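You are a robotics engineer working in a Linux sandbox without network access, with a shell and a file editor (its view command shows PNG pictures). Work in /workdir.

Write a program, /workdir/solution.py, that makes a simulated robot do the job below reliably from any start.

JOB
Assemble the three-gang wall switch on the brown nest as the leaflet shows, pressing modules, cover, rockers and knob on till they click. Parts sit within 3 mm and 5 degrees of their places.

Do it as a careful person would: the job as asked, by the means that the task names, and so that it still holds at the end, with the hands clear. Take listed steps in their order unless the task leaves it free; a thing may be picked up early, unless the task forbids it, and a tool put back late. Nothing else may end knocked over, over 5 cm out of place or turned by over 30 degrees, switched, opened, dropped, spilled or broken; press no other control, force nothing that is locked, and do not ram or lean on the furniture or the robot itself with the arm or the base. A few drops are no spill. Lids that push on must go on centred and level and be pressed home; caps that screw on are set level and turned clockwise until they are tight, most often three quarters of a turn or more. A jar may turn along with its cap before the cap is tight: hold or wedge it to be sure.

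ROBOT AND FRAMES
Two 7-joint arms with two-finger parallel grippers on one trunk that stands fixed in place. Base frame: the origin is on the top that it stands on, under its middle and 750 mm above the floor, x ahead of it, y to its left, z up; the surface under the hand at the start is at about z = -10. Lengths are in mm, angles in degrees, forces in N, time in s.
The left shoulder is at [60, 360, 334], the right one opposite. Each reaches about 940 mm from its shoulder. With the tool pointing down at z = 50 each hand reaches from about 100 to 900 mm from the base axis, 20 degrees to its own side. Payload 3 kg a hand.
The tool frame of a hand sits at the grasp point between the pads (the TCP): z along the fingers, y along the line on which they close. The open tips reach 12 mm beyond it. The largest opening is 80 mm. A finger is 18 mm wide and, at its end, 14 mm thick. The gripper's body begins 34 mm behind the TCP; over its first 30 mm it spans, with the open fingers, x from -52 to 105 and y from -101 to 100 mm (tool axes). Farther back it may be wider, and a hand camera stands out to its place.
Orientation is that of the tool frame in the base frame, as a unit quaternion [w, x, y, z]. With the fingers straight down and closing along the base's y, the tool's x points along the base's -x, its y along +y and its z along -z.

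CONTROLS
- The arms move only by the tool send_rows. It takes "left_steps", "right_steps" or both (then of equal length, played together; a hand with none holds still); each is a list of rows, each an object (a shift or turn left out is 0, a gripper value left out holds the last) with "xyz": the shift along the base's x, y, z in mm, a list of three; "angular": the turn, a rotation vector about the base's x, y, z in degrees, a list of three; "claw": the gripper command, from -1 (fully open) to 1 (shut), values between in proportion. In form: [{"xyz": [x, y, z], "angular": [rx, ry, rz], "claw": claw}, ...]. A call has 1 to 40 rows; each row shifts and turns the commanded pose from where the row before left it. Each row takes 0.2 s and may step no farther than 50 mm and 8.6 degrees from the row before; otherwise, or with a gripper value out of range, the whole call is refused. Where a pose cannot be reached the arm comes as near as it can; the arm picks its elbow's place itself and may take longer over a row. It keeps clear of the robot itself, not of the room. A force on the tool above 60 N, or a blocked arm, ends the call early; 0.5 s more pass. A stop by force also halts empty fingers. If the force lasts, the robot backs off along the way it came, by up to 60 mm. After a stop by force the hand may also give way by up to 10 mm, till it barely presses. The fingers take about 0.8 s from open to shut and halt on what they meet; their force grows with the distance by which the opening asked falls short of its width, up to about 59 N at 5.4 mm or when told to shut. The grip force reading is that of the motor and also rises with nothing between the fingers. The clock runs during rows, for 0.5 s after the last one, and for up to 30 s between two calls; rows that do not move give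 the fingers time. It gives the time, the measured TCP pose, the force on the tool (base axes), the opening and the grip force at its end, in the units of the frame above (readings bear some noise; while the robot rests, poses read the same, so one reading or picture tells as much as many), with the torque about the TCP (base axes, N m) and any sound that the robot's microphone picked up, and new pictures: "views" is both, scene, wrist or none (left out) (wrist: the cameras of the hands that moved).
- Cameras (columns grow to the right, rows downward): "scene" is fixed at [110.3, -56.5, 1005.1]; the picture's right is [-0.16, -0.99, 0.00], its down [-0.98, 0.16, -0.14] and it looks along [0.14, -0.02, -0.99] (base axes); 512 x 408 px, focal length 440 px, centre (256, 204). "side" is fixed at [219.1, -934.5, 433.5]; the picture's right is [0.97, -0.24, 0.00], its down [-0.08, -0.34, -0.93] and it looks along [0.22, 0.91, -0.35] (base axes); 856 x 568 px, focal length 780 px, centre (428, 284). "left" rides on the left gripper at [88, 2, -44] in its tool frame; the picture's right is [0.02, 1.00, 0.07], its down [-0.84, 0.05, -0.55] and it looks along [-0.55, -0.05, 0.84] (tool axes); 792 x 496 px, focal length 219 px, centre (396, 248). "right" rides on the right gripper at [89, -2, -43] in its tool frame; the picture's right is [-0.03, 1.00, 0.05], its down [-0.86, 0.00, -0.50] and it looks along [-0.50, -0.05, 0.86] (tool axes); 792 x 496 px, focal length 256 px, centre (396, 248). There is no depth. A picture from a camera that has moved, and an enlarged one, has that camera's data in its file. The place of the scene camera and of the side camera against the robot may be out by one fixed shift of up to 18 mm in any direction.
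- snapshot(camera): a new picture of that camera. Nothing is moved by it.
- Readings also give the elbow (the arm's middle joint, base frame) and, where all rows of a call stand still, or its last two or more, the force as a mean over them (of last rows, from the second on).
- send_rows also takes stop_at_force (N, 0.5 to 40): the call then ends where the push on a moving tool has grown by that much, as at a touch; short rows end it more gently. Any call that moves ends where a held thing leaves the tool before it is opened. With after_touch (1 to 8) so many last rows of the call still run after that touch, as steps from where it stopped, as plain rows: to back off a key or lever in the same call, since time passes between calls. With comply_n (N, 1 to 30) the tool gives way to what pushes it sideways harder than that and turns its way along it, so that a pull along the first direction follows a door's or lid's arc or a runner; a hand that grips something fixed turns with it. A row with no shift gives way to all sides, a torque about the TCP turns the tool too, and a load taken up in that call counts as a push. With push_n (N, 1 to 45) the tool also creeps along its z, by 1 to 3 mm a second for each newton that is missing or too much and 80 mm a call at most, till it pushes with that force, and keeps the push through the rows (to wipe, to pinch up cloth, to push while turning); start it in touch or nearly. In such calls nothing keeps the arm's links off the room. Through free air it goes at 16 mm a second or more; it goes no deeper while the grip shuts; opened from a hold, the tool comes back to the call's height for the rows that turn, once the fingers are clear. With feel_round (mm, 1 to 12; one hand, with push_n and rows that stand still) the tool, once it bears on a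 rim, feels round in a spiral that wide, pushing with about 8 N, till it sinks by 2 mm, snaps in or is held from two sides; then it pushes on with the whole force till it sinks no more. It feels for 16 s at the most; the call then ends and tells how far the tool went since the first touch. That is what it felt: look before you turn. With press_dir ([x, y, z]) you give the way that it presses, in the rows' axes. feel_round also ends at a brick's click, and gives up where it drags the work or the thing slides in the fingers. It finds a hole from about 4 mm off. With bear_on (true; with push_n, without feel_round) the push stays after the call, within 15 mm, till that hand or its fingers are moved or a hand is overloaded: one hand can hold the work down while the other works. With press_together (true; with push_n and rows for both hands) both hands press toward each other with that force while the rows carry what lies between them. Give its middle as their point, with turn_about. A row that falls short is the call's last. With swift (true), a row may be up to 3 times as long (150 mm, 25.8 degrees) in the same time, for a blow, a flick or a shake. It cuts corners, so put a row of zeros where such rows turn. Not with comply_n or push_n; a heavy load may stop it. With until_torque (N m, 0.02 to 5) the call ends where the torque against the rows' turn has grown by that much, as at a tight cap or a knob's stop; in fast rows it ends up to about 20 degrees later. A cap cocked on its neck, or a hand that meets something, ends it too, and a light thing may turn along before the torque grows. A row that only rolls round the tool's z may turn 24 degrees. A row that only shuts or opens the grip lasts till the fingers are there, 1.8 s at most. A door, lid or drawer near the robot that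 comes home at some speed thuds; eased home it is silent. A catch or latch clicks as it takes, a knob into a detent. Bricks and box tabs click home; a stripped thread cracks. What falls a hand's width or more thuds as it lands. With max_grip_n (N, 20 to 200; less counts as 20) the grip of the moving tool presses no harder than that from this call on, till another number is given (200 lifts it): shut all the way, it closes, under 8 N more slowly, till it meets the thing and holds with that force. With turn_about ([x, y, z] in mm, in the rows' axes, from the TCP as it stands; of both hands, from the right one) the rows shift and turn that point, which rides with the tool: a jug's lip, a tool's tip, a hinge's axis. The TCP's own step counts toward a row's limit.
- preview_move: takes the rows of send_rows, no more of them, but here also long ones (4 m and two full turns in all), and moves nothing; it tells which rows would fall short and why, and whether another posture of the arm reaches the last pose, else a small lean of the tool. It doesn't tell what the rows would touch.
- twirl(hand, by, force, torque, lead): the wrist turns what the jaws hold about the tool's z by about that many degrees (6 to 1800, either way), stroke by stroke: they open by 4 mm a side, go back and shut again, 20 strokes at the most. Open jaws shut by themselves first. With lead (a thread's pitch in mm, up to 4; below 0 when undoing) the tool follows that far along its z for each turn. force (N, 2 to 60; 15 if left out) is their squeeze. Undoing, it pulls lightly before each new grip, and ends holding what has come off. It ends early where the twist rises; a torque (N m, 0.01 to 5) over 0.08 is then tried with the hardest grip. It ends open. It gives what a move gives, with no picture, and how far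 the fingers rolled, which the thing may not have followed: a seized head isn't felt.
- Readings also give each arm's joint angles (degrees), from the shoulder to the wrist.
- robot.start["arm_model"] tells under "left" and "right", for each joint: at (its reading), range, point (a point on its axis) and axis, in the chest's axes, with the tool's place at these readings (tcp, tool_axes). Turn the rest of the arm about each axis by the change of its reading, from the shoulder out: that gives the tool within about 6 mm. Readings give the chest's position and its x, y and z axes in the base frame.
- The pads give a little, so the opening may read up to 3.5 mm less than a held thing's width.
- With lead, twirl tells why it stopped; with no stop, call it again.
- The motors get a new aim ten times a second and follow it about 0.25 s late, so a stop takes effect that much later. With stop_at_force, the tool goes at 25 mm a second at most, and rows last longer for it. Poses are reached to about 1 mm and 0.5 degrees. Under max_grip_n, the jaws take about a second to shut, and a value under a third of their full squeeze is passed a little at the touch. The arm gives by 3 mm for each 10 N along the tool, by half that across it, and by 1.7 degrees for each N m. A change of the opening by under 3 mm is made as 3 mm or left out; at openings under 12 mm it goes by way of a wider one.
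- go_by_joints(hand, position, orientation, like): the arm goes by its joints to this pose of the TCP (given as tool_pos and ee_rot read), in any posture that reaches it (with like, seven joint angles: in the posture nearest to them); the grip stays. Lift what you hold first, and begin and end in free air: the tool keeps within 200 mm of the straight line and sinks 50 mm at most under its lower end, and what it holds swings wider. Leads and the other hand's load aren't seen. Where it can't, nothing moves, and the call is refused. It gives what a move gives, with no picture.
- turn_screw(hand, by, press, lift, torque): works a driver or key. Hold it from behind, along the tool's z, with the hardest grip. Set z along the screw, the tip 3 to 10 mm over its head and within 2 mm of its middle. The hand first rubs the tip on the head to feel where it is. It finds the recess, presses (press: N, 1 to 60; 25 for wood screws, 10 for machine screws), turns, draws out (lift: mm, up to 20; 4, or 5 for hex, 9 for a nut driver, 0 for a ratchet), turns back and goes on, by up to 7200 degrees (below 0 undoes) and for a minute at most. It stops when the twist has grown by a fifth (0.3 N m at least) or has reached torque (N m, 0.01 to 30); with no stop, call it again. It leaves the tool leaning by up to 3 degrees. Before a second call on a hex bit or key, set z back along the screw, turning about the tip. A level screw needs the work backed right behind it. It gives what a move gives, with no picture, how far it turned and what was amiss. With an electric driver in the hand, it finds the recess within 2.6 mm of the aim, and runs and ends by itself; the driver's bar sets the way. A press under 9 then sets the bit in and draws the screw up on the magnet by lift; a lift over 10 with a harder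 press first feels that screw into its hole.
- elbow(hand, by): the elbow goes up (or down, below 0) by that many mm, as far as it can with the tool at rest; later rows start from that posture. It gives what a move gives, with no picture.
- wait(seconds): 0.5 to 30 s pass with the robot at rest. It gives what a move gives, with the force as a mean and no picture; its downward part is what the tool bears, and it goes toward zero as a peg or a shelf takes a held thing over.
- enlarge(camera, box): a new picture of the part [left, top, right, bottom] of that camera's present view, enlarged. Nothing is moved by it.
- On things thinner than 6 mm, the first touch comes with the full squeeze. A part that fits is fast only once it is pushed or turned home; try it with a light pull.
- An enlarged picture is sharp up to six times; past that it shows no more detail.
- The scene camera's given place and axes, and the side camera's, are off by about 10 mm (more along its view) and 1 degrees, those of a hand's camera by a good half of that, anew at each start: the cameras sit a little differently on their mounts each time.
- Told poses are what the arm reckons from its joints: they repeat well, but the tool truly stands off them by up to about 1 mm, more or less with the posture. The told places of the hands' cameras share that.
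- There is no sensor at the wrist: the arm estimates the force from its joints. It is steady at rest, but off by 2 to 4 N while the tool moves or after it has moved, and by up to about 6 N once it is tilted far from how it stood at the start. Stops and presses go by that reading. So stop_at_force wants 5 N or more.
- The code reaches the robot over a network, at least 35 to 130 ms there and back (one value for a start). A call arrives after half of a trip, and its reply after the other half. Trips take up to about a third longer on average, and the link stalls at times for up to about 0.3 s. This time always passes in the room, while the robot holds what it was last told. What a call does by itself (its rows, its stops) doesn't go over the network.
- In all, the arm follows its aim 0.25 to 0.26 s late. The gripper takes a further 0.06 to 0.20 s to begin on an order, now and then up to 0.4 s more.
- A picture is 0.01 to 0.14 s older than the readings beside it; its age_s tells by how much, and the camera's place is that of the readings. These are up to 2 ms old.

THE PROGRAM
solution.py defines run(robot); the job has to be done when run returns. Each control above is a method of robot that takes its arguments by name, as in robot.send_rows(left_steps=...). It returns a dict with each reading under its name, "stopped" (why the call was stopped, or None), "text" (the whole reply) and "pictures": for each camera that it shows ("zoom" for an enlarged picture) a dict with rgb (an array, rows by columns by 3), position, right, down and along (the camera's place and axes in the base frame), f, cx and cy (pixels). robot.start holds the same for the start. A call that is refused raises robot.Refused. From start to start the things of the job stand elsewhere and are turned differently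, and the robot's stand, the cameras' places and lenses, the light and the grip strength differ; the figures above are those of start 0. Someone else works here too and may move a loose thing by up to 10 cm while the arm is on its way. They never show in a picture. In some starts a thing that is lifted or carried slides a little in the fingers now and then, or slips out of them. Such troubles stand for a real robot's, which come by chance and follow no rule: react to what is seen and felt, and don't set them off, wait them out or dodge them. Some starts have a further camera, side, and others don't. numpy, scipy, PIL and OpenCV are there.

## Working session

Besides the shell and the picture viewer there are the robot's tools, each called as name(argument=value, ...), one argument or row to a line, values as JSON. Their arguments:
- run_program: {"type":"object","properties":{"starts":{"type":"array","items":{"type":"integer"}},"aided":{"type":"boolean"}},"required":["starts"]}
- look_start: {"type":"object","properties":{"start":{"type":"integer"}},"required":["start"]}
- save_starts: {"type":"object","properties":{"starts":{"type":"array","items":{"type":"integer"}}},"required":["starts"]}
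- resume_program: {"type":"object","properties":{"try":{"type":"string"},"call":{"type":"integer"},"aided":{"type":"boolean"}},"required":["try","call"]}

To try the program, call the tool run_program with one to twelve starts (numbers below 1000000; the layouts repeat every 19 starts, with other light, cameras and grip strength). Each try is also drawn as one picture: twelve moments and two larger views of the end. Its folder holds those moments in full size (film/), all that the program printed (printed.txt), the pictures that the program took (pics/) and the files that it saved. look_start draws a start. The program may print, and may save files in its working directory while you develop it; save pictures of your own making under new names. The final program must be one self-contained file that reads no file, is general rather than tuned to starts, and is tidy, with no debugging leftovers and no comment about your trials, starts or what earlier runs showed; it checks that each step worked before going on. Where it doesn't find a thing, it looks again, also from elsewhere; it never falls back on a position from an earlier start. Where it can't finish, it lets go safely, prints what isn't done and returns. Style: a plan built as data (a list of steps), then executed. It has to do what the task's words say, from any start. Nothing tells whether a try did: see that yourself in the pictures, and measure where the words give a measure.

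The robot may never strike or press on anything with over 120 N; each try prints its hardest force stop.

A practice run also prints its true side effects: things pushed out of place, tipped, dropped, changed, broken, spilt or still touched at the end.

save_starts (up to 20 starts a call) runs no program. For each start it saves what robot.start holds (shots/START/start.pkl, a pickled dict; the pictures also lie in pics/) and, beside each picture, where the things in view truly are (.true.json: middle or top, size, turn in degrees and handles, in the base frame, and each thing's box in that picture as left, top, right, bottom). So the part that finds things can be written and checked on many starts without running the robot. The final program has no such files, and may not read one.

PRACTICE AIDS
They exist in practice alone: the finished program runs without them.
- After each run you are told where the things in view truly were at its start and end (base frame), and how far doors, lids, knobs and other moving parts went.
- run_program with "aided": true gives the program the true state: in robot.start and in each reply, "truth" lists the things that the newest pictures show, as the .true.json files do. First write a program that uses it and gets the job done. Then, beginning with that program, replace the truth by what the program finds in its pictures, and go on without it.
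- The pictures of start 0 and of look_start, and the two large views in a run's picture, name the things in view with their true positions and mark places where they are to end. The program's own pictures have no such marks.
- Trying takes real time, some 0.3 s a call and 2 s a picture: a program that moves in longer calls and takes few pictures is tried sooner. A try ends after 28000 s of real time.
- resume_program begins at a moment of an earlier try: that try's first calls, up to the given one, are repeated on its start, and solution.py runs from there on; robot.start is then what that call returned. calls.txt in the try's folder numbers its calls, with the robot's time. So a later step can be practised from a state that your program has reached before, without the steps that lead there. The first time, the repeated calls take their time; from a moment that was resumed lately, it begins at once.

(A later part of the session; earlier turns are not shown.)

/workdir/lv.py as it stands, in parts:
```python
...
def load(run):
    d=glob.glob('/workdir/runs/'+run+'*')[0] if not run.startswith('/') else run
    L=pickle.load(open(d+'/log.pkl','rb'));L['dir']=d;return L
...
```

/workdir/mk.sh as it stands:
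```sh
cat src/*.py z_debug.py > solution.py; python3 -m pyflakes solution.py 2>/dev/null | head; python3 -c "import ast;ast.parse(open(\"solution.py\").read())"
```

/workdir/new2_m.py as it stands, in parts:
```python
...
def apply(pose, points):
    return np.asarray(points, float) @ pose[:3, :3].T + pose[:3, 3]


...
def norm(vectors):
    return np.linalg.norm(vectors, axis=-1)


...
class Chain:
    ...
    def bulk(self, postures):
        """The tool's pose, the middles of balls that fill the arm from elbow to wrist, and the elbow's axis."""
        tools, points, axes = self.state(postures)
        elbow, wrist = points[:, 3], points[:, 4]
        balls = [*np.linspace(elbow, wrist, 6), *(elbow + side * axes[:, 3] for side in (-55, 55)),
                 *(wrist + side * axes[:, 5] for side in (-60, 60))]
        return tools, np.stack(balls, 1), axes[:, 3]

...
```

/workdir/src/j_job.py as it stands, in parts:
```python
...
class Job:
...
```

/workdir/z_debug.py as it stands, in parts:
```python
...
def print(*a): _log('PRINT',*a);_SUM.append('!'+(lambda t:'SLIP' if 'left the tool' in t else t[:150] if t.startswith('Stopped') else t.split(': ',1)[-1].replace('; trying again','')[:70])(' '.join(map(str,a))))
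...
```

View /workdir/runs/069_start57004/film.png

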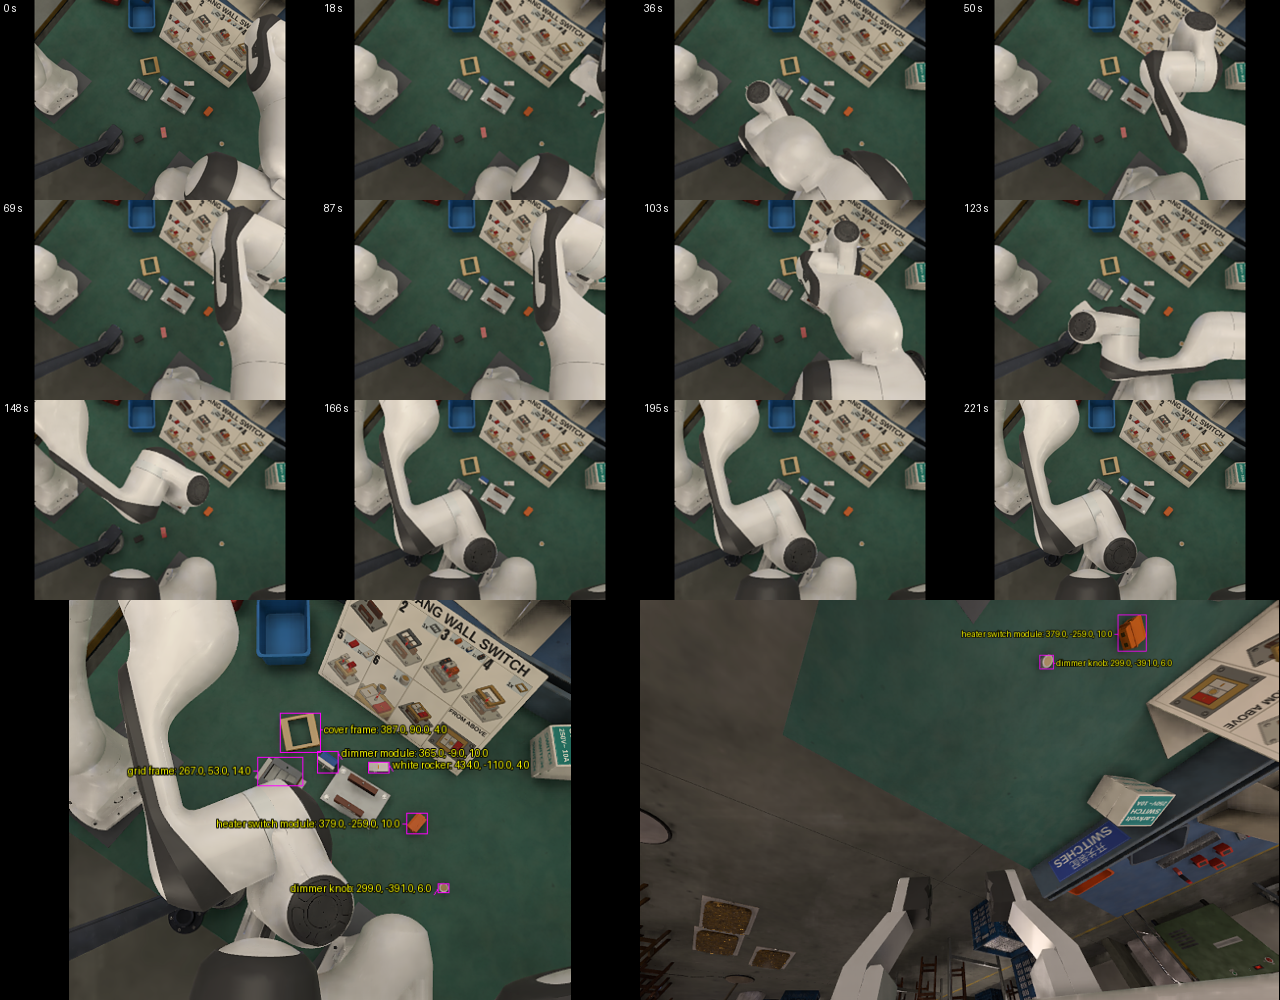

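```bash
cd /workdir && cp solution.py final_v1.py; sed -n '1,129p' src/h_plan.py; cat src/e_chain.py; grep -n -E "NOGO|NOSWING|REFUSED|preview" runs/063_start61/debug.txt | head -20 | cut -c1-260
```

```text
# ----------------------------------------------------------------------------------------------
# Ways through free air
# ----------------------------------------------------------------------------------------------


def crowding(room):
    return np.where(room > 5, 2 * np.clip(1 - room / 35, 0, 1) ** 2, np.inf)


class Arms:
    """Both hands, of which one works while the other is parked."""

    def __init__(self, link):
        self.left, self.right = self.hands = [Hand(link, side) for side in ("left", "right")]
        self.bench = Bench(self.hands)
        self.active = self.right

    def clearance(self, hand, points, radius=0):
        """How far each set of balls on an arm stays from the things on the bench and from the other arm."""
        other = self.left if hand is self.right else self.right
        return np.minimum(self.bench.room(points, radius), norm(points - other.bulge).min(-1) - 86 - radius)

    def stances(self, hand, tools):
        """Postures for these tool poses, the index of each one's pose, and how awkward each is."""
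        postures, indices = hand.chain.solve(tools)
        _, balls, hinges = hand.chain.bulk(postures)
        cramp = 4 * (np.clip(1 - hand.chain.margins(postures) / 18, 0, 1) ** 2).sum(1)
        twist = 1.5 * hinges[:, 2] ** 2 + np.where(np.abs(postures[:, 4]) < 95, (postures[:, 4] / 120) ** 2, np.inf)
        return postures, indices, cramp + twist + crowding(self.clearance(hand, balls, ARM_RADIUS))

    def strain(self, hand, tools, relief):
        """How awkward each tool pose is for a hand: 0 if it is easy, infinite if it cannot be taken."""
        costs, body = np.full(len(tools), np.inf), apply_each(tools, HAND_POINTS)
        headroom = relief.headroom(body, 6)
        free = np.flatnonzero(headroom > 1)
        _, indices, efforts = self.stances(hand, tools[free])
        np.minimum.at(costs, free[indices], efforts)
        costs[free] += crowding(self.clearance(hand, body[free])) + np.maximum(7 - headroom[free], 0)
        for pose in hand.shunned:
            costs += 6 * (np.abs((tools - pose) * [60, 60, 60, 1]).max((1, 2)) < 10)
        return costs

    def room(self, hand, postures, body=HAND_POINTS):
        tools, balls, _ = hand.chain.bulk(postures)
        return np.minimum(self.clearance(hand, apply_each(tools, body)), self.clearance(hand, balls, ARM_RADIUS))

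    def ladder(self, hand, posture, least):
        """The postures through which an arm passes as its tool goes straight up, from the least height on."""
        rungs, tool = [], hand.chain.tool_at(posture)
        room = min(self.room(hand, posture[None])[0] - 3, 5)
        for height in (0, 18, 36, 55, 80, 110, 145, 185, 230, 280, 330):
            options = hand.chain.follow(posture, shift(z=least + height) @ tool)
            posture = next((each for each in options if self.room(hand, each[None])[0] >= room), None)
            if posture is None:
                break
            rungs.append(tuple(posture))
        return rungs

    def way(self, hand, start, pose, above, tips, lift=0):
        """Postures between which the arm can swing, from straight over a posture to straight over a pose; or None.

        tips: points on the fingers and on what they hold.
        """
        relief, body = self.bench.relief(floor=UNSEEN), np.vstack([HAND_POINTS, tips])

        @cache
        def free(a, b):
            span = np.abs(np.subtract(a, b)).max()
            postures = np.linspace(a, b, int(span / 2.5) + 3)
            tools = hand.chain.state(postures)[0]
            path = tools[:, :3, 3]
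            stray = norm(path[:, None] - np.linspace(path[0], path[-1], 20)).min(1).max()
            arch = np.minimum(8 + span * (0.5 - np.abs(np.linspace(-0.5, 0.5, len(path)))), 35)
            if stray > 180 or path[:, 2].min() < path[[0, -1], 2].min() - 40:
                return False
            room = self.room(hand, postures, body)
            return (np.all(relief.headroom(apply_each(tools, body), 10) > arch)
                    and np.all(room > np.minimum(arch + room[[0, -1]].min() - 14, 18)))

        goals, _, efforts = self.stances(hand, pose[None])
        ups, random = self.ladder(hand, start, lift), np.random.default_rng(0)
        for goal in goals[np.argsort(efforts)[:np.isfinite(efforts).sum()][:12:3]]:
            ends = sorted(itertools.product(enumerate(ups), enumerate(self.ladder(hand, goal, max(above, lift)))),
                          key=lambda pair: pair[0][0] + pair[1][0])
            easy = [((each[0] + each[2]).clip(-99, 99), -20, 0, 130, 0, 70, each[6]) for each in (start, goal)]
            others = random.normal((start + goal + sum(np.array(easy))) / 4, 25, (30, 7))
            others = map(tuple, others[hand.chain.margins(others).min(1) > 5])
            for stops, ((_, up), (_, down)) in itertools.product(((), *zip(easy), easy, *zip(others)), ends):
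                if all(itertools.starmap(free, itertools.pairwise((up, *stops, down)))):
                    return np.array([up, *stops, down])
        return None

    def go(self, hand, pose, above=0.0, load=()):
        """Takes a hand to so far above a pose to which it can then go straight down. Tells whether it got there."""
        tips = np.vstack([finger_points(hand.opening), *load])
        for lift in (0, 80):
            way = self.way(hand, hand.reading("joint angles"), pose, above, tips, lift)
            if way is None:
                break
            if hand is not self.active:
                self.park()
                self.active = hand
            if hand.swing(way, 90 if load else 300) and hand.can_reach(pose):
                hand.move(shift(z=above) @ pose)
                return True
        hand.shunned.append(pose)
        return False

    def park(self):
        if not self.go(self.active, self.active.parking):
            raise Trouble(f"the {self.active.side} hand finds no way out")

    def go_to_any(self, poses, costs=0.0, above=0.0):
        """Takes the handiest hand to so far above the best of these poses and returns that pose's index."""
        relief = self.bench.relief()
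        table = np.array([self.strain(hand, np.reshape(poses, (-1, 4, 4)), relief) + 1.5 * (hand is not self.active)
                          + costs + [apart(hand.pose, pose) / 400 for pose in poses] for hand in self.hands])
        for side, index in zip(*np.unravel_index(np.argsort(table, None)[:8], table.shape)):
            if np.isfinite(table[side, index]) and self.go(self.hands[side], poses[index], above):
                return index
        raise Trouble("neither hand can get there")


# ----------------------------------------------------------------------------------------------
# Choosing grips and moves
# ----------------------------------------------------------------------------------------------

PLAY, LOOK_HEIGHT, AWKWARD = 3.0, 38, 6
TOPPLE = 50     # a part that is set down with more lean than this falls toward the hand
# ----------------------------------------------------------------------------------------------
# The arms' joints
# ----------------------------------------------------------------------------------------------

ARM_RADIUS = 58


def dot(a, b):
    return (a * b).sum(-1, keepdims=True)


def angle_about(axis, a, b):
    return np.arctan2(dot(axis, np.cross(a, b)), dot(a, b))


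class Chain:
    """The kinematics of one arm. All methods work on many postures (rows of seven angles) at once."""

    def __init__(self, model, chest):
        self.at = np.array(model["at"])
        self.low, self.high = np.array(model["range"]).T
        self.points, self.axes = apply(chest, model["point"]), np.array(model["axis"]) @ chest[:3, :3].T
        self.axes /= norm(self.axes)[:, None]
        self.tool = chest @ frame(model["tcp"], model["tool_axes"])
        self.skews = np.cross(np.eye(3), self.axes[:, None])

    def state(self, postures):
        """The tool's pose, and a point on each joint's axis with that axis."""
        angles = np.radians(postures - self.at)[..., None, None]
        links = np.zeros((len(postures), 7, 4, 4)) + np.eye(4)
        links[..., :3, :3] += np.sin(angles) * self.skews + (1 - np.cos(angles)) * (self.skews @ self.skews)
        links[..., :3, 3] = self.points - (links[..., :3, :3] @ self.points[..., None])[..., 0]
        for joint in range(1, 7):
            links[:, joint] = links[:, joint - 1] @ links[:, joint]
        points, axes = ((links[..., :3, :3] @ each[..., None])[..., 0] for each in (self.points, self.axes))
        return links[:, 6] @ self.tool, points + links[..., :3, 3], axes

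    def tool_at(self, posture):
        return self.state(posture[None])[0][0]

    def bulk(self, postures):
        """The tool's pose, the middles of balls that fill the arm from elbow to wrist, and the elbow's axis."""
        tools, points, axes = self.state(postures)
        elbow, wrist = points[:, 3], points[:, 4]
        balls = [*np.linspace(elbow, wrist, 6), *(elbow + side * axes[:, 3] for side in (-55, 55)),
                 *(wrist + side * axes[:, 5] for side in (-60, 60))]
        return tools, np.stack(balls, 1), axes[:, 3]

    def margins(self, postures):
        """How far each joint stays from its limits."""
        return np.minimum(postures - self.low, self.high - postures)

    def follow(self, posture, goal):
        """The postures, nearest first, that put the tool at a nearby goal and are not far from the given one."""
        found, moved = list(self.solve(goal[None])[0]), posture
        for _ in range(12):
            (tool,), (points,), (axes,) = self.state(moved[None])
            error = np.concatenate([goal[:3, 3] - tool[:3, 3], 200 * np.radians(turn_between(tool, goal))])
            if norm(error) < 0.5:
                found.append(moved)
                break
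            rates = np.hstack([np.cross(axes, tool[:3, 3] - points), 200 * axes])
            used = rates * np.clip(self.margins(moved) / 6, 0.02, 1)[:, None]
            change = used @ np.linalg.solve(rates.T @ used + 16 * np.eye(6), error)
            moved = np.clip(moved + np.degrees(change), self.low, self.high)
        return sorted((each for each in found if norm(each - posture) < 70), key=lambda each: norm(each - posture))

    def solve(self, goals):
        """Postures, one for each step of the last joint and each bend of the wrist, that put the tool at the goals.

        Returns them with the indices of their goals.
        """
        (tool,), (points,), (axes,) = self.state(np.array([[0, 0, 0, 90, 0, 90, 0]]))
        senses = np.sign(axes.sum(1)) * [1, 1, 1, 1, 1, 1, -1]
        upper, fore, last = np.diff([*points[1::2], tool[:3, 3]], axis=0) @ [1j, 0, 1]
        choices = lattice(np.radians(np.arange(self.low[6] + 3, self.high[6], 5)), [-1, 1]).reshape(-1, 2)
        roll, branch = senses[6] * choices[:, :1], choices[:, 1:]
        x, y, z, tcp = (goals[:, None, :3, column] for column in range(4))
        outward = np.sin(roll) * y - np.cos(roll) * x
        reach = tcp - last.imag * outward + last.real * z - points[1]
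        with np.errstate(invalid="ignore"):
            fold = np.arccos((dot(reach, reach) - abs(upper) ** 2 - abs(fore) ** 2) / (2 * abs(upper * fore)))
            elbow = fold + np.angle(1j * upper / fore)
            ahead = (upper * np.exp(-1j * elbow) - 1j * fore).real
            seen = dot(reach, outward) - 1j * dot(reach, z)
            bend = np.angle(seen * np.exp(1j * branch * np.arccos(ahead / abs(seen))))
        forearm = np.cos(bend) * outward - np.sin(bend) * z
        hinge = np.cross(reach, forearm)
        hinge /= norm(hinge)[..., None]
        arm = np.cos(elbow) * forearm - np.sin(elbow) * np.cross(hinge, forearm)
        _, left, up = np.eye(3)
        pivot = np.cross(up, arm) * np.sign(dot(hinge, np.cross(up, arm)))
        pivot /= norm(pivot)[..., None] + 1e-12
        postures = senses * np.degrees(np.concatenate(np.broadcast_arrays(
            angle_about(up, left, pivot), angle_about(pivot, up, arm), angle_about(arm, pivot, hinge), elbow,
            angle_about(forearm, hinge, np.cross(outward, z)), bend + np.pi / 2, roll), -1))
        possible = self.margins(postures).min(-1) > 2
        return postures[possible], np.nonzero(possible)[0]


112: 154   REFUSED go_by_joints was refused: it found no way there; nothing moved
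113: 154   REFUSED go_by_joints was refused: it found no way there; nothing moved
115: 154   REFUSED go_by_joints was refused: it found no way there; nothing moved
117: 156   REFUSED go_by_joints was refused: it found no way there; nothing moved
118: 156   REFUSED go_by_joints was refused: it found no way there; nothing moved
120: 156   REFUSED go_by_joints was refused: it found no way there; nothing moved
122: 157 NOSWING left [-20 -49 -27 150 -21  77  11] [ 10 -15  31 137 -27  82  60] [ -3  36 110  99 -20 110  41]
124: 157 NOSWING left [  4  34 102  91 -24 119  49] [ -3  41  97 123 -29  84  42]
125: 157 NOGO left [ 94.  -93.6 207.5] yaw-69 tilt20
160: 191   REFUSED go_by_joints was refused: it found no way there; nothing moved
162: 191   REFUSED go_by_joints was refused: it found no way there; nothing moved
164: 192 NOSWING left [-56 -43   1 150   1  73 -10] [ -7 -15  39 140 -20  76  70] [-21  38 122 106 -12  97  90]
166: 193 NOSWING left [-19  30 120  92  -7 107  88] [-20  38 104 136 -20  63  84]
167: 193 NOGO left [ 91.7 -85.5 195.2] yaw-17 tilt20
336: 330 NOGO left [ 345.9 -137.5   42.8] yaw-85 tilt66
357: 345   REFUSED go_by_joints was refused: it found no way there; nothing moved
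359: 346   REFUSED go_by_joints was refused: it found no way there; nothing moved
```

```bash
cd /workdir && sh mk.sh; tail -45 runs/069_start57004/calls.txt | awk '{printf "%s %s %s; ",$1,$2,substr($4,1,4)}'; grep -n -i "force\|stop" runs/069_start95010/calls.txt | head; sed -n '108,130p' runs/063_start61/debug.txt | sed -E 's/ +/ /g' | cut -c1-200
```

```text
150 177.0 send; 151 178.1 send; 152 179.0 send; 153 180.1 send; 154 181.1 send; 155 182.2 send; 156 183.0 send; 157 184.2 send; 158 185.0 send; 159 186.2 send; 160 187.1 send; 161 188.1 send; 162 189.0 send; 163 190.1 send; 164 191.0 send; 165 192.1 send; 166 193.0 send; 167 194.1 send; 168 195.0 send; 169 196.1 send; 170 197.0 send; 171 198.2 send; 172 199.1 send; 173 200.2 send; 174 201.1 send; 175 202.2 send; 176 203.1 send; 177 204.3 send; 178 205.1 send; 179 206.3 send; 180 207.1 send; 181 208.2 send; 182 209.1 send; 183 210.2 send; 184 211.1 send; 185 212.2 send; 186 213.1 send; 187 214.2 send; 188 215.1 send; 189 216.2 send; 190 217.1 send; 191 218.2 send; 192 219.1 send; 193 220.0 send; 194 220.9 send;  151 send r 2 t140 [250.0, -619.9, 380.1] F [-0.3, 1.2, 0.0] w 29.8 
 152 go_b l 0 t142 [397.7, 457.5, 379.7] F [-1.6, -1.6, 0.3] w 29.8 q [ -7 -32 3 143 -24 80 36] 
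 153 go_b l 0 t144 [406.3, 191.0, 318.1] F [-0.6, -2.0, 3.0] w 29.8 q [ 8 -15 33 137 -27 82 60] 
 154 go_b l 0 t146 [260.5, -26.0, 297.7] F [-1.4, -2.5, 0.1] w 29.8 q [ 6 10 68 118 -23 96 50] 
 154 REFUSED go_by_joints was refused: it found no way there; nothing moved
 154 REFUSED go_by_joints was refused: it found no way there; nothing moved
 154 go_b l 0 t147 [209.2, -61.8, 322.7] F [-1.4, -2.0, 0.0] w 29.8 q [ 2 17 81 113 -23 100 49] 
 154 REFUSED go_by_joints was refused: it found no way there; nothing moved
 155 send l 6 t150 [161.3, -86.6, 363.5] F [-0.6, -1.9, 0.4] w 29.8 
 156 REFUSED go_by_joints was refused: it found no way there; nothing moved
 156 REFUSED go_by_joints was refused: it found no way there; nothing moved
 156 send l 6 t152 [128.8, -96.3, 409.3] F [-1.6, -1.7, 1.3] w 29.8 
 156 REFUSED go_by_joints was refused: it found no way there; nothing moved
 157 send l 7 t153 [128.9, -96.3, 409.3] F [-1.6, -1.6, 1.2] w 29.8 
 157 NOSWING left [-20 -49 -27 150 -21 77 11] [ 10 -15 31 137 -27 82 60] [ -3 36 110 99 -20 110 41]
 157 send l 6 t154 [128.8, -96.3, 411.4] F [-1.1, -0.3, 1.9] w 29.8 
 157 NOSWING left [ 4 34 102 91 -24 119 49] [ -3 41 97 123 -29 84 42]
 157 NOGO left [ 94. -93.6 207.5] yaw-69 tilt20
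 158 go_b l 0 t156 [268.0, -10.7, 302.0] F [-2.8, -0.7, 1.1] w 29.8 q [ 3 10 69 117 -23 99 51] 
 159 go_b l 0 t157 [386.9, 166.0, 338.3] F [-0.1, -2.0, 1.0] w 29.8 q [ -2 -15 44 131 -19 89 52] 
 159 go_b l 0 t159 [398.9, 437.6, 359.7] F [-2.1, -0.4, 0.8] w 29.8 q [-29 -29 23 141 -8 81 20] 
 160 go_b l 0 t161 [250.8, 619.5, 379.6] F [-0.8, -0.7, 1.7] w 29.8 q [-56 -44 2 150 1 73 -10] 
 161 send l 2 t163 [248.7, 620.9, 380.6] F [-0.6, -1.8, 0.3] w 29.8 
```

run_program(
  starts=[57004,95010],
)

```text
start 57004: the program ran to its end; ended at 224 s after 198 calls; force stops 0; side effects: none; picture: runs/070_start57004/film.png
truly, at the start (base frame, mm): grid frame middle [267.0, 53.0, 14.0], turned -85.0 degrees; light switch module middle [86.0, -87.0, 10.0], turned -115.0 degrees; dimmer module middle [365.0, -9.0, 10.0], turned 1.0 degrees; heater switch module middle [379.0, -259.0, 10.0], turned 87.0 degrees; cover frame middle [387.0, 90.0, 4.0], turned 50.0 degrees; white rocker middle [434.0, -110.0, 4.0], turned -143.0 degrees; red rocker middle [178.0, -157.0, 4.0], turned 137.0 degrees; dimmer knob middle [299.0, -391.0, 6.0], turned 168.0 degrees; boxed wall switch middle [701.0, -418.0, 90.0], turned -140.0 degrees; boxed wall switch middle [702.0, -420.0, 54.0], turned -143.0 degrees; switch leaflet middle [629.0, -59.0, 132.0], turned -90.0 degrees; boxed wall switch middle [703.0, -422.0, 17.0], turned -146.0 degrees; switch bench bin middle [561.0, 278.0, 29.0], turned -140.0 degrees
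truly, at the end (base frame, mm): grid frame middle [267.0, 53.0, 14.0], turned -85.0 degrees; light switch module middle [86.0, -87.0, 10.0], turned -115.0 degrees; dimmer module middle [365.0, -9.0, 10.0], turned 1.0 degrees; heater switch module middle [379.0, -259.0, 10.0], turned 87.0 degrees; cover frame middle [387.0, 90.0, 4.0], turned 50.0 degrees; white rocker middle [434.0, -110.0, 4.0], turned -143.0 degrees; red rocker middle [178.0, -157.0, 4.0], turned 137.0 degrees; dimmer knob middle [299.0, -391.0, 6.0], turned 168.0 degrees
ldh wkr noswingx2 nogo table -0.9 size 0.972 noswingx2 nogo noswingx2 nogo noswingx2 nogo noswingx2 nogo noswingx2 nogo noswingx2 nogo noswingx2 nogo !the left hand finds no way out noswingx2 nogo !the left hand finds no way out noswingx2 nogo !the left hand finds no way out noswingx2 nogo !the left hand finds no way out noswingx2 nogo !the left hand finds no way out noswingx2 nogo !the left hand finds no way out noswingx2 nogo !the left hand finds no way out noswingx2 nogo !the left hand finds no way out noswingx2 nogo !the left hand finds no way out noswingx2 nogo !the left hand finds no way out noswingx2 nogo !the left hand finds no way out noswingx2 nogo !the left hand finds no way out noswingx2 nogo !the left hand finds no way out noswingx2 nogo !the left hand finds no way out noswingx2 nogo !the left hand finds no way out noswingx2 nogo !the left hand finds no way out noswingx2 nog | 170 s

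start 95010: the program ran to its end; ended at 868 s after 674 calls; force stops 2, the hardest at 64 N; side effects: none; picture: runs/070_start95010/film.png
truly, at the start (base frame, mm): grid frame middle [261.0, 87.0, 8.0], turned -92.0 degrees; heater switch module middle [406.0, -258.0, 4.0], turned -28.0 degrees; dimmer module middle [288.0, -179.0, 4.0], turned 41.0 degrees; light switch module middle [241.0, -71.0, 4.0], turned 96.0 degrees; cover frame middle [168.0, 20.0, -1.0], turned -130.0 degrees; white rocker middle [366.0, -421.0, -2.0], turned 62.0 degrees; red rocker middle [290.0, -350.0, -2.0], turned -8.0 degrees; dimmer knob middle [121.0, -151.0, 0.0], turned -142.0 degrees; switch leaflet middle [568.0, -142.0, 132.0], turned -96.0 degrees; boxed wall switch middle [642.0, -512.0, 90.0], turned -148.0 degrees; boxed wall switch middle [643.0, -514.0, 51.0], turned -151.0 degrees; boxed wall switch middle [644.0, -515.0, 13.0], turned -154.0 degrees; switch bench bin middle [600.0, 278.0, 24.0], turned -89.0 degrees
truly, at the end (base frame, mm): grid frame middle [314.0, -85.0, 29.0], turned -92.0 degrees; heater switch module middle [315.0, -63.0, 27.0], turned 87.0 degrees; dimmer module middle [314.0, -85.0, 32.0], turned 88.0 degrees; light switch module middle [313.0, -107.0, 27.0], turned -93.0 degrees; cover frame middle [314.0, -85.0, 33.0], turned -92.0 degrees; white rocker middle [315.0, -63.0, 40.0], turned 87.0 degrees; red rocker middle [313.0, -107.0, 40.0], turned -93.0 degrees; dimmer knob middle [314.0, -85.0, 48.0], turned -145.0 degrees
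hdl wkr table -5.8 size 0.962 grid:R dimm:R~ dimm:R snap30 ligh:R~ ligh:L snap31 heat:R snap31 cove:R snap13 red :L snap24 whit:R snap24 knob:L snap30 342MB | 769 s
```

```bash
cd /workdir && n=$(grep -n -m1 "go_b l" runs/070_start57004/debug.txt | cut -d: -f1); sed -n "$n,+36p" runs/070_start57004/debug.txt | sed -E 's/ +/ /g; s/ [0-9]+M//; s/go_by_joints was refused: //' | cut -c1-230; echo; grep -B5 "passed its limit" runs/070_start95010/debug.txt | sed -E 's/ +/ /g' | cut -c1-180
```

```text
 118 go_b l 0 t144 [397.2, 463.1, 380.6] F [3.0, 0.0, -3.7] w 29.1 q [ -7 -34 2 144 -23 77 45] 
 119 go_b l 0 t146 [414.4, 204.9, 311.0] F [0.8, 1.1, -1.4] w 29.1 q [ 5 -17 32 139 -25 77 78] 
 120 go_b l 0 t149 [269.7, -30.9, 283.7] F [1.5, 0.5, -0.8] w 29.1 q [ -6 10 75 120 -19 88 82] 
 121 go_b l 0 t150 [164.7, -101.5, 368.6] F [4.1, 0.7, -3.5] w 29.1 q [-11 20 95 111 -12 93 81] 
 121 REFUSED it found no way there; nothing moved
 121 go_b l 0 t151 [121.4, -111.3, 440.8] F [1.2, -0.7, -3.0] w 29.1 q [-15 27 108 106 -11 95 82] 
 121 REFUSED it found no way there; nothing moved
 122 send l 8 t153 [102.3, -104.4, 497.6] F [1.5, 0.5, -3.1] w 29.1 
 122 NOSWING left [-18 -50 -28 150 -22 78 12] [ 6 -16 31 139 -25 77 78] [-16 35 118 101 -11 98 84]
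 122 send l 5 t154 [102.2, -104.5, 497.3] F [1.4, 0.6, -3.0] w 29.1 
 122 NOSWING left [-13 26 112 88 -6 109 82] [-17 37 106 129 -17 70 79]
 122 NOGO left [ 91.4 -100.8 197. ] yaw-22 tilt20
 123 go_b l 0 t155 [124.6, -119.4, 355.1] F [1.5, -0.3, -0.8] w 29.1 q [ -6 39 100 114 -24 88 63] 
 123 go_b l 0 t156 [79.4, -101.0, 196.7] F [2.6, 0.6, -1.8] w 29.1 q [ 7 49 86 126 -41 78 47] 
 124 send l 2 t158 [79.4, -101.1, 196.9] F [2.8, 1.1, -1.0] w 29.1 
 126 judge recognise light module v45 0.46 fit#133 q0.52 [ 88.5 -81.7 10.1] yaw65.0 tilt87.0 d [0.2 0.6 0. ]
 126 CONFIRM light module 0.48 [ 86.7 -83.4 10. ] yaw65.1 tilt87.0 -> [ 88.5 -81.7 10.1] yaw65.0 tilt87.0
 126 SIZE 0.9724162670818084
 126 FOUND nest [ 342. -111.6 -0.9] yaw-84.8 tilt0.0
 126 FOUND cover frame [385. 90.4 -0.9] yaw49.8 tilt0.0
 126 FOUND grid frame [267. 53.6 10.6] yaw-84.7 tilt0.0
 126 FOUND dimmer module [364.9 -8.8 10.1] yaw-178.6 tilt87.0
 126 FOUND heater module [ 377. -262.8 10.1] yaw-92.9 tilt87.0
 126 FOUND light module [ 88.5 -81.7 10.1] yaw65.0 tilt87.0
 126 FOUND red rocker [ 176.3 -156.4 -0.9] yaw-222.9 tilt0.0
 126 FOUND knob [ 297.2 -390.3 -0.9] yaw-0.6 tilt0.0
 126 FOUND white rocker [ 434.3 -108.6 -0.9] yaw37.1 tilt0.0
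 128 send l 18 t161 [78.9, -100.6, 302.8] F [1.3, 0.0, -3.8] w 29.1 q [ 1 46 99 120 -32 89 46] 
 128 NOSWING left [ 6 37 108 90 -22 116 43] [ 26 -11 7 128 6 82 -48] [ 69 10 -11 160 10 10 -126]
 129 send l 17 t162 [78.8, -100.7, 302.6] F [1.3, 0.0, -3.8] w 29.1 q [ 1 46 98 120 -32 89 46] 
 129 NOSWING left [ 19 31 99 68 -19 130 41] [ 80 -17 -26 161 -13 35 -110]
 129 NOGO left [267. 53.6 23.6] yaw-175 tilt0
 130 send l 18 t164 [78.8, -100.7, 302.6] F [1.3, 0.0, -3.7] w 29.1 q [ 1 46 98 120 -32 89 46] 
 130 NOSWING left [ 25 30 95 60 -20 134 41] [ 70 -30 -14 154 -8 56 68]
 131 send l 20 t165 [78.8, -100.7, 302.6] F [1.2, 0.0, -3.8] w 29.1 q [ 1 46 98 120 -32 89 46] 
 131 NOSWING left [ 42 31 85 44 -23 143 40] [ 79 -26 -24 157 -14 48 72]
 131 NOGO left [267. 53.6 23.6] yaw5 tilt0

 367 342M send l 4 t430 [313.6, -108.3, 56.6] F [-3.7, 6.2, 19.5] w 9.8 
 369 342M send l 4 t431 [313.7, -108.3, 56.5] F [-4.2, 7.2, 22.4] w 9.8 
 370 342M send l 4 t432 [313.7, -108.1, 56.2] F [-4.4, 4.0, 23.2] w 9.8 
 372 342M send l 4 t434 [313.5, -108.3, 56.0] F [-5.1, 4.6, 28.7] w 9.8 
 374 342M send l 4 t435 [313.5, -108.4, 55.8] F [-5.7, 5.5, 31.1] w 9.8 
 375 342M send l 4 t437 [313.9, -108.3, 51.9] F [-0.3, 2.1, 0.3] w 9.8 snap STOP stopped in row 3 (left hand): the force on the tool passed its limit at 64 N (the readings are from
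--
 456 342M send r 4 t528 [315.7, -63.0, 57.3] F [-2.9, -1.6, 17.0] w 9.0 
 458 342M send r 4 t530 [315.8, -63.0, 57.0] F [-3.7, -2.3, 20.0] w 9.0 
 460 342M send r 4 t531 [315.7, -62.9, 56.4] F [-5.0, -3.3, 24.9] w 9.0 
 462 342M send r 4 t533 [315.7, -62.8, 56.2] F [-5.9, -3.8, 28.4] w 9.0 
 464 342M send r 4 t534 [315.9, -62.8, 55.7] F [-5.1, -2.7, 30.8] w 9.0 
 466 342M send r 4 t535 [315.3, -62.2, 52.2] F [-0.9, -0.1, 1.5] w 9.0 snap STOP stopped in row 4 (right hand): the force on the tool passed its limit at 60 N (the readings are fro
```

```bash
cd /workdir && grep "go_b r" runs/070_start57004/debug.txt | tail -1 | cut -c1-150; grep -B3 -m1 "go_b l" runs/063_start61/debug.txt | cut -c1-150; grep -h -E "go_b . .*\[2[45][0-9]\.[0-9], -?6[12][0-9]\.[0-9], 3[78]" runs/06[34]*/debug.txt | sed -E 's/.*go_b (.).* q /\1 /; s/ +/ /g' | sort | uniq -c | sort -rn | head -12; grep -n "^POST" -A2 src/b_shapes.py
cat > t9.py <<'E'
import pickle,types,numpy as np,final_v1 as m
np.set_printoptions(precision=0,suppress=True,linewidth=200)
st=pickle.load(open('shots/4/start.pkl','rb'))
job=m.Job(types.SimpleNamespace(start=st));L,R=job.arms.hands
qr=np.array([[56,-44,-2,150,1,73,10.]]);_,rb,_=R.chain.bulk(qr);print('right elbow',rb[0,0],rb[0,6:8])
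for n,q in dict(stuck=[1,46,98,120,-32,89,46],ok_low=[7,49,86,126,-41,78,47],ok_hop=[-6,39,100,114,-24,88,63],ok_hop2=[-15,27,108,106,-11,95,82],stuck2=[-13,26,112,88,-6,109,82],stuck61=[4,34,102,91,-24,119,49],ok61=[2,17,81,113,-23,100,49],stuck61b=[-19,30,120,92,-7,107,88]).items():
    t,b,_=L.chain.bulk(np.array([q],float));b=b[0];i=m.norm(b[:,:2]).argmin();h=m.apply(t[0],m.HAND_POINTS)
    print('%-8s'%n,'tcp',t[0,:3,3],'post axis %.0f at z %.0f'%(m.norm(b[i,:2]),b[i,2]),'hand-post %.0f'%m.norm(h[:,:2]).min(),'balls-right %.0f'%m.norm(b[:,None]-rb[0]).min(),'hand-right %.0f'%m.norm(h[:,None]-rb[0]).min(),'wrist',b[5])
E
python3 t9.py; grep -n -A6 "^HAND_POINTS" src/b_shapes.py
```

```text
 117 336M     go_b r 0  t141 [249.7, -619.6, 379.6] F [-1.6, 0.8, -0.8] w 30.2 q [-56 -43   1 150   1  73 -10]  
 150     go_b r 0  t137 [442.9, -461.1, 289.6] F [0.5, 2.9, -0.7] w 29.8 q [-29 -24  17 149  -1  54 -45]  
 151     go_b r 0  t139 [250.4, -620.0, 380.0] F [-0.3, 2.0, 0.0] w 29.8 q [-58 -44   3 150   2  73 -11]  
 151     send r 2  t140 [250.0, -619.9, 380.1] F [-0.3, 1.2, 0.0] w 29.8   
 152     go_b l 0  t142 [397.7, 457.5, 379.7] F [-1.6, -1.6, 0.3] w 29.8 q [ -7 -32   3 143 -24  80  36]  
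     15 r [-56 -44 2 150 1 73 -10] 
      9 l [-56 -44 2 150 1 73 -10] 
      7 r [-56 -43 2 150 1 73 -10] 
      6 l [-56 -43 2 150 1 73 -10] 
      3 r [-56 -44 2 151 1 73 -10] 
      3 l [-56 -44 2 151 1 73 -10] 
      3 l [-56 -43 1 150 1 73 -10] 
      2 l [-56 -44 2 150 2 73 -10] 
      1 r [-58 -44 3 150 2 73 -11] 
      1 r [-56 -43 1 150 1 73 -10] 
      1 r [-55 -44 1 150 1 73 -10] 
      1 l [-57 -44 3 150 2 73 -11] 
109:POST = Shape([Convex(rod(104, -25, 12)), Convex(rod(56, 0, 500))])
110-
111-
right elbow [ -27. -494.  619.] [[  18. -526.  617.]
 [ -72. -463.  620.]]
stuck    tcp [  83. -100.  301.] post axis 118 at z 531 hand-post 50 balls-right 92 hand-right 42 wrist [149. -93. 516.]
ok_low   tcp [  81. -101.  198.] post axis 114 at z 428 hand-post 48 balls-right 186 hand-right 142 wrist [144. -94. 414.]
ok_hop   tcp [ 126. -121.  356.] post axis 155 at z 583 hand-post 92 balls-right 68 hand-right 10 wrist [193. -88. 568.]
ok_hop2  tcp [ 117. -114.  445.] post axis 138 at z 674 hand-post 90 balls-right 95 hand-right 12 wrist [178. -75. 659.]
stuck2   tcp [ 104. -102.  575.] post axis 132 at z 799 hand-post 70 balls-right 203 hand-right 12 wrist [181. -53. 780.]
stuck61  tcp [131. -96. 491.] post axis 142 at z 723 hand-post 79 balls-right 124 hand-right 15 wrist [ 166. -106.  713.]
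ok61     tcp [202. -63. 324.] post axis 163 at z 540 hand-post 115 balls-right 69 hand-right 28 wrist [ 185. -107.  544.]
stuck61b tcp [ 99. -85. 584.] post axis 128 at z 804 hand-post 54 balls-right 216 hand-right 29 wrist [182. -28. 785.]
102:HAND_POINTS = np.vstack([*map(skin, PALM_BOXES + CAMERA_BOXES), *(circle(96, z) for z in range(-260, -99, 32))])
103-EASEL = Shape([Convex(outline(424, 196, 0, at=(0, 96)) + outline(424, 8, 5, at=(0, 3))
104-                      + outline(424, 10, 266, at=(0, 154)))])
105-ARM_PLATE = Shape([Convex(block(258, 196, -25, 0, at=(-31, 0)), "grey")])
106-ARM_BASE = Shape([Convex(rod(130, -25, 400)),
107-                  Convex(circle(146, 0) + outline(60, 185, 0, at=(-125, 0)) + circle(130, 140)
108-                         + outline(60, 120, 100, at=(-125, 0)))])
```

```bash
cd /workdir && sed -i 's/\[56,-44,-2,150,1,73,10.\]/[-56,-44,2,150,1,73,-10.]/' t9.py && echo "print(R.chain.tool_at(qr[0])[:3,3],L.chain.tool_at(qr[0])[:3,3],L.chain.bulk(qr)[1][0,0], R.shoulder, L.shoulder)" >> t9.py && python3 t9.py; ls runs/069_start57004/film | tail -3; ls shots/4/pics
```

```text
right elbow [ -27. -226.  619.] [[ -72. -257.  620.]
 [  18. -194.  617.]]
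stuck    tcp [  83. -100.  301.] post axis 118 at z 531 hand-post 50 balls-right 170 hand-right 84 wrist [149. -93. 516.]
ok_low   tcp [  81. -101.  198.] post axis 114 at z 428 hand-post 48 balls-right 239 hand-right 172 wrist [144. -94. 414.]
ok_hop   tcp [ 126. -121.  356.] post axis 155 at z 583 hand-post 92 balls-right 171 hand-right 115 wrist [193. -88. 568.]
ok_hop2  tcp [ 117. -114.  445.] post axis 138 at z 674 hand-post 90 balls-right 171 hand-right 93 wrist [178. -75. 659.]
stuck2   tcp [ 104. -102.  575.] post axis 132 at z 799 hand-post 70 balls-right 259 hand-right 38 wrist [181. -53. 780.]
stuck61  tcp [131. -96. 491.] post axis 142 at z 723 hand-post 79 balls-right 174 hand-right 54 wrist [ 166. -106.  713.]
ok61     tcp [202. -63. 324.] post axis 163 at z 540 hand-post 115 balls-right 159 hand-right 139 wrist [ 185. -107.  544.]
stuck61b tcp [ 99. -85. 584.] post axis 128 at z 804 hand-post 54 balls-right 281 hand-right 43 wrist [182. -28. 785.]
[ 251. -621.  387.] [251. 621. 387.] [-27. 226. 619.] [  60. -360.  334.] [ 60. 360. 334.]
09_166s.png
10_195s.png
11_221s.png
000_left.json
000_left.png
000_left.true.json
000_right.json
000_right.png
000_right.true.json
000_scene.json
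000_scene.png
000_scene.true.json
000_side.json
000_side.png
000_side.true.json
```

```bash
cd /workdir && cat > t10.py <<'E'
import glob,re
rows=[]
for f in sorted(glob.glob('runs/0[3-9]*/debug.txt')):
    L=open(f).read().split('\n');part=''
    for i,l in enumerate(L):
        m=re.search(r'MOVE (\w+)',l)
        if m: part=m[1]
        if (' snap' in l and 'send' in l) or 'passed its limit' in l:
            g=lambda s:re.search(r'\[([-\d.]+), ([-\d.]+), ([-\d.]+)\] F \[([-\d.]+), ([-\d.]+), ([-\d.]+)\] w ([\d.]+)',s)
            a,b=g(L[i-1]),g(l)
            if not(a and b): continue
            s=re.search(r'limit at (\d+)',l)
            rows.append((part,float(b[7]),float(a[6]),float(a[3])-float(b[3]),float(b[6]),int(s[1]) if s else 0,' snap' in l,f[5:20]))
print(len(rows))
for r in rows:
    if r[5]: print('%s w%.0f before %.0f fell %.1f after %.0f stop %d'%r[:6],*r[6:])
import collections
c=collections.defaultdict(list)
for r in rows:
    if r[0] in('light','heater','dimmer'): c[(r[0]=='dimmer',r[1]<22,int(max(r[2],0)//8*8))].append(r)
for k in sorted(c): print('dimmer' if k[0] else 'switch','tips' if k[1] else 'held',k[2],'n',len(c[k]),'stops',sum(r[5]>0 for r in c[k]),'fell %.1f'%(sum(r[3] for r in c[k])/len(c[k])))
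E
python3 t10.py; sed -n '/^class Pinch/,/^class Thing/p;/^def make_things/,$p' src/b_shapes.py
```

```text
352
light w10 before 36 fell 3.4 after 6 stop 60 True 030_start3/debu
dimmer w0 before 1 fell 96.3 after 1 stop 79 False 033_start8/debu
dimmer w1 before 45 fell -0.4 after 1 stop 68 False 033_start8/debu
dimmer w15 before 30 fell 4.1 after 2 stop 60 True 036_start13/deb
dimmer w21 before -0 fell 15.1 after 7 stop 64 False 038_start14/deb
dimmer w21 before -1 fell 16.2 after 5 stop 68 False 038_start14/deb
dimmer w21 before -1 fell 16.4 after 5 stop 68 False 038_start14/deb
dimmer w21 before -1 fell 16.0 after 6 stop 69 False 038_start14/deb
dimmer w21 before -0 fell 15.3 after 7 stop 69 False 038_start14/deb
dimmer w21 before -1 fell 15.7 after 7 stop 78 False 038_start14/deb
dimmer w21 before -1 fell 15.4 after 6 stop 75 False 038_start14/deb
dimmer w21 before -1 fell 16.8 after 6 stop 72 False 038_start14/deb
dimmer w21 before 1 fell 16.4 after 4 stop 75 False 038_start14/deb
dimmer w21 before -0 fell 14.5 after 8 stop 74 False 038_start14/deb
dimmer w21 before 0 fell 15.1 after 7 stop 73 False 038_start14/deb
dimmer w21 before -1 fell 15.2 after 5 stop 71 False 038_start14/deb
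dimmer w21 before 0 fell 14.8 after 6 stop 76 False 038_start14/deb
dimmer w21 before 1 fell 17.2 after 7 stop 70 False 038_start14/deb
dimmer w21 before 1 fell 19.4 after 7 stop 70 False 038_start14/deb
dimmer w21 before 1 fell 16.1 after 9 stop 72 False 038_start14/deb
dimmer w21 before 0 fell 18.3 after 6 stop 65 False 038_start14/deb
dimmer w21 before 1 fell 17.9 after 8 stop 66 False 038_start14/deb
dimmer w21 before 1 fell 16.9 after 9 stop 70 False 038_start14/deb
dimmer w21 before 2 fell 17.9 after 8 stop 67 False 038_start14/deb
dimmer w21 before 1 fell 17.9 after 7 stop 68 False 038_start14/deb
dimmer w14 before 33 fell 4.2 after -1 stop 80 True 049_start21/deb
light w9 before 18 fell 3.4 after 1 stop 60 True 063_start63/deb
heater w10 before 37 fell 3.9 after 3 stop 60 True 064_start65/deb
light w10 before 31 fell 3.9 after 0 stop 64 True 070_start95010/
heater w9 before 31 fell 3.5 after 2 stop 60 True 070_start95010/
switch held 0 n 1 stops 0 fell 1.1
switch tips 0 n 10 stops 0 fell 1.7
switch tips 8 n 34 stops 0 fell 2.1
switch tips 16 n 24 stops 1 fell 3.3
switch tips 24 n 17 stops 2 fell 3.7
switch tips 32 n 13 stops 2 fell 3.7
dimmer tips 0 n 28 stops 22 fell 16.1
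dimmer tips 8 n 17 stops 0 fell 1.7
dimmer tips 16 n 12 stops 0 fell 3.4
dimmer tips 24 n 13 stops 1 fell 3.9
dimmer tips 32 n 3 stops 1 fell 3.5
dimmer tips 40 n 1 stops 1 fell -0.4
class Pinch:
    """Two faces by which a part can be held. The fingertips should reach `bite` below its point."""
    point: tuple
    axis: tuple
    width: float
    bite: float
    cost: float = 0.0
    tilts: tuple = (-27, -24, -21, -12, 0, 12, 24, 36, 48)
    run_up: float = 0.0     # how far the fingers come in along their length, for places with no room overhead


@dataclass(frozen=True)
class Push:
    """A way to press on a seated part: the fingers' yaw from the part's y, opening and sideways offset."""
    yaw: float
    opening: float
    offset: float = 0.0


@dataclass(eq=False)
class Thing:
def make_things():
    x, y, z = np.eye(3)
    faces = ((0, 0), (0, 87), (0, 180), (87, 0))

    def module(name, shape, badge, top, width, rests, pushes):
        pinches = (Pinch((0, 0, 4), y, 47.7, 11),
                   *(Pinch((0, along, 6), x, width, 3.5, 1 + abs(along) / 4) for along in (0, -13, 13)),
                   *(Pinch((0, side * 13, (top - 18.2) / 2), z, top + 18.2, 9, 2) for side in (-1, 1)))
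        return Thing(name, shape, badge, rests, pinches, pushes, drop=11.5)

    def rocker(colour):
        pinches = (Pinch((0, 0, 4.4), y, 47.8, 3.4),
                   *(Pinch((0, along, 4.4), x, 22.5, 3.4, 1 + abs(along) / 4) for along in (0, -14, 14, -21, 21)))
        return Thing(f"{colour} rocker", rocker_shape(colour), (colour,), faces, pinches,
                     (Push(0, 14), Push(90, 0)), drop=6, leans=(28, 40))

    on_switch = (Push(0, 10), Push(90, 0), Push(90, 0, 4.5))
    grid_pinches = (Pinch((0, 0, 2.4), x, 24.25, 8),
                    *(Pinch((0, side * 30.8, 2.4), y, 18.1, 8, 3) for side in (-1, 1)))
    cover_pinches = (*(Pinch((along, side * 33.7, 8), y, 18.6, 2, abs(along) / 7)
                       for side in (-1, 1) for along in (0, -20, 20)),
                     *(Pinch((side * 38.8, 0, 8), x, 8.4, 2, 0.5) for side in (-1, 1)))
    knob_pinches = (*(Pinch((0, 0, 7), turn(z=yaw)[:3, 1], 21.05, 5.5) for yaw in range(0, 180, 30)),
                    *(Pinch(apply(turn(z=yaw), (2.5, 0, 11)), turn(z=yaw)[:3, 1], 21.05, 3.5, 10, (58,), 22)
                      for yaw in range(0, 360, 3)))
    things = (
        Thing("nest", nest_shape(), ("steel", "brown"), folds=1, leeway=(4, 4, 0, 0, 0, 10, 7)),
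        Thing("cover frame", cover_shape(), ("tan",), faces[::2], cover_pinches,
              (Push(0, 54), Push(90, 72)), drop=11, leans=(68, 74)),
        Thing("grid frame", grid_shape(), ("grey", "steel"), faces[:1], grid_pinches,
              (Push(0, 52, 14),), drop=0.5, folds=1, levels=(0, STAND_TOP), leeway=(4, 4, 3, 0, 0, 10, 0)),
        module("dimmer module", dimmer_shape(), ("blue", "white"), 9.3, 22.3, faces + ((0, 135),),
               (Push(0, 15), Push(90, 11))),
        module("heater module", switch_shape("orange"), ("orange",), 8.75, 18.9, faces, on_switch),
        module("light module", switch_shape("black"), ("black", "grey"), 8.75, 18.9, faces, on_switch),
        rocker("red"),
        Thing("knob", knob_shape(), ("tan", "white"), faces[:3], knob_pinches,
              (Push(0, 0), Push(90, 0)), drop=3, folds=12, leans=(28, 40)),
        rocker("white"),
    )
    return {thing.name: thing for thing in things}
```

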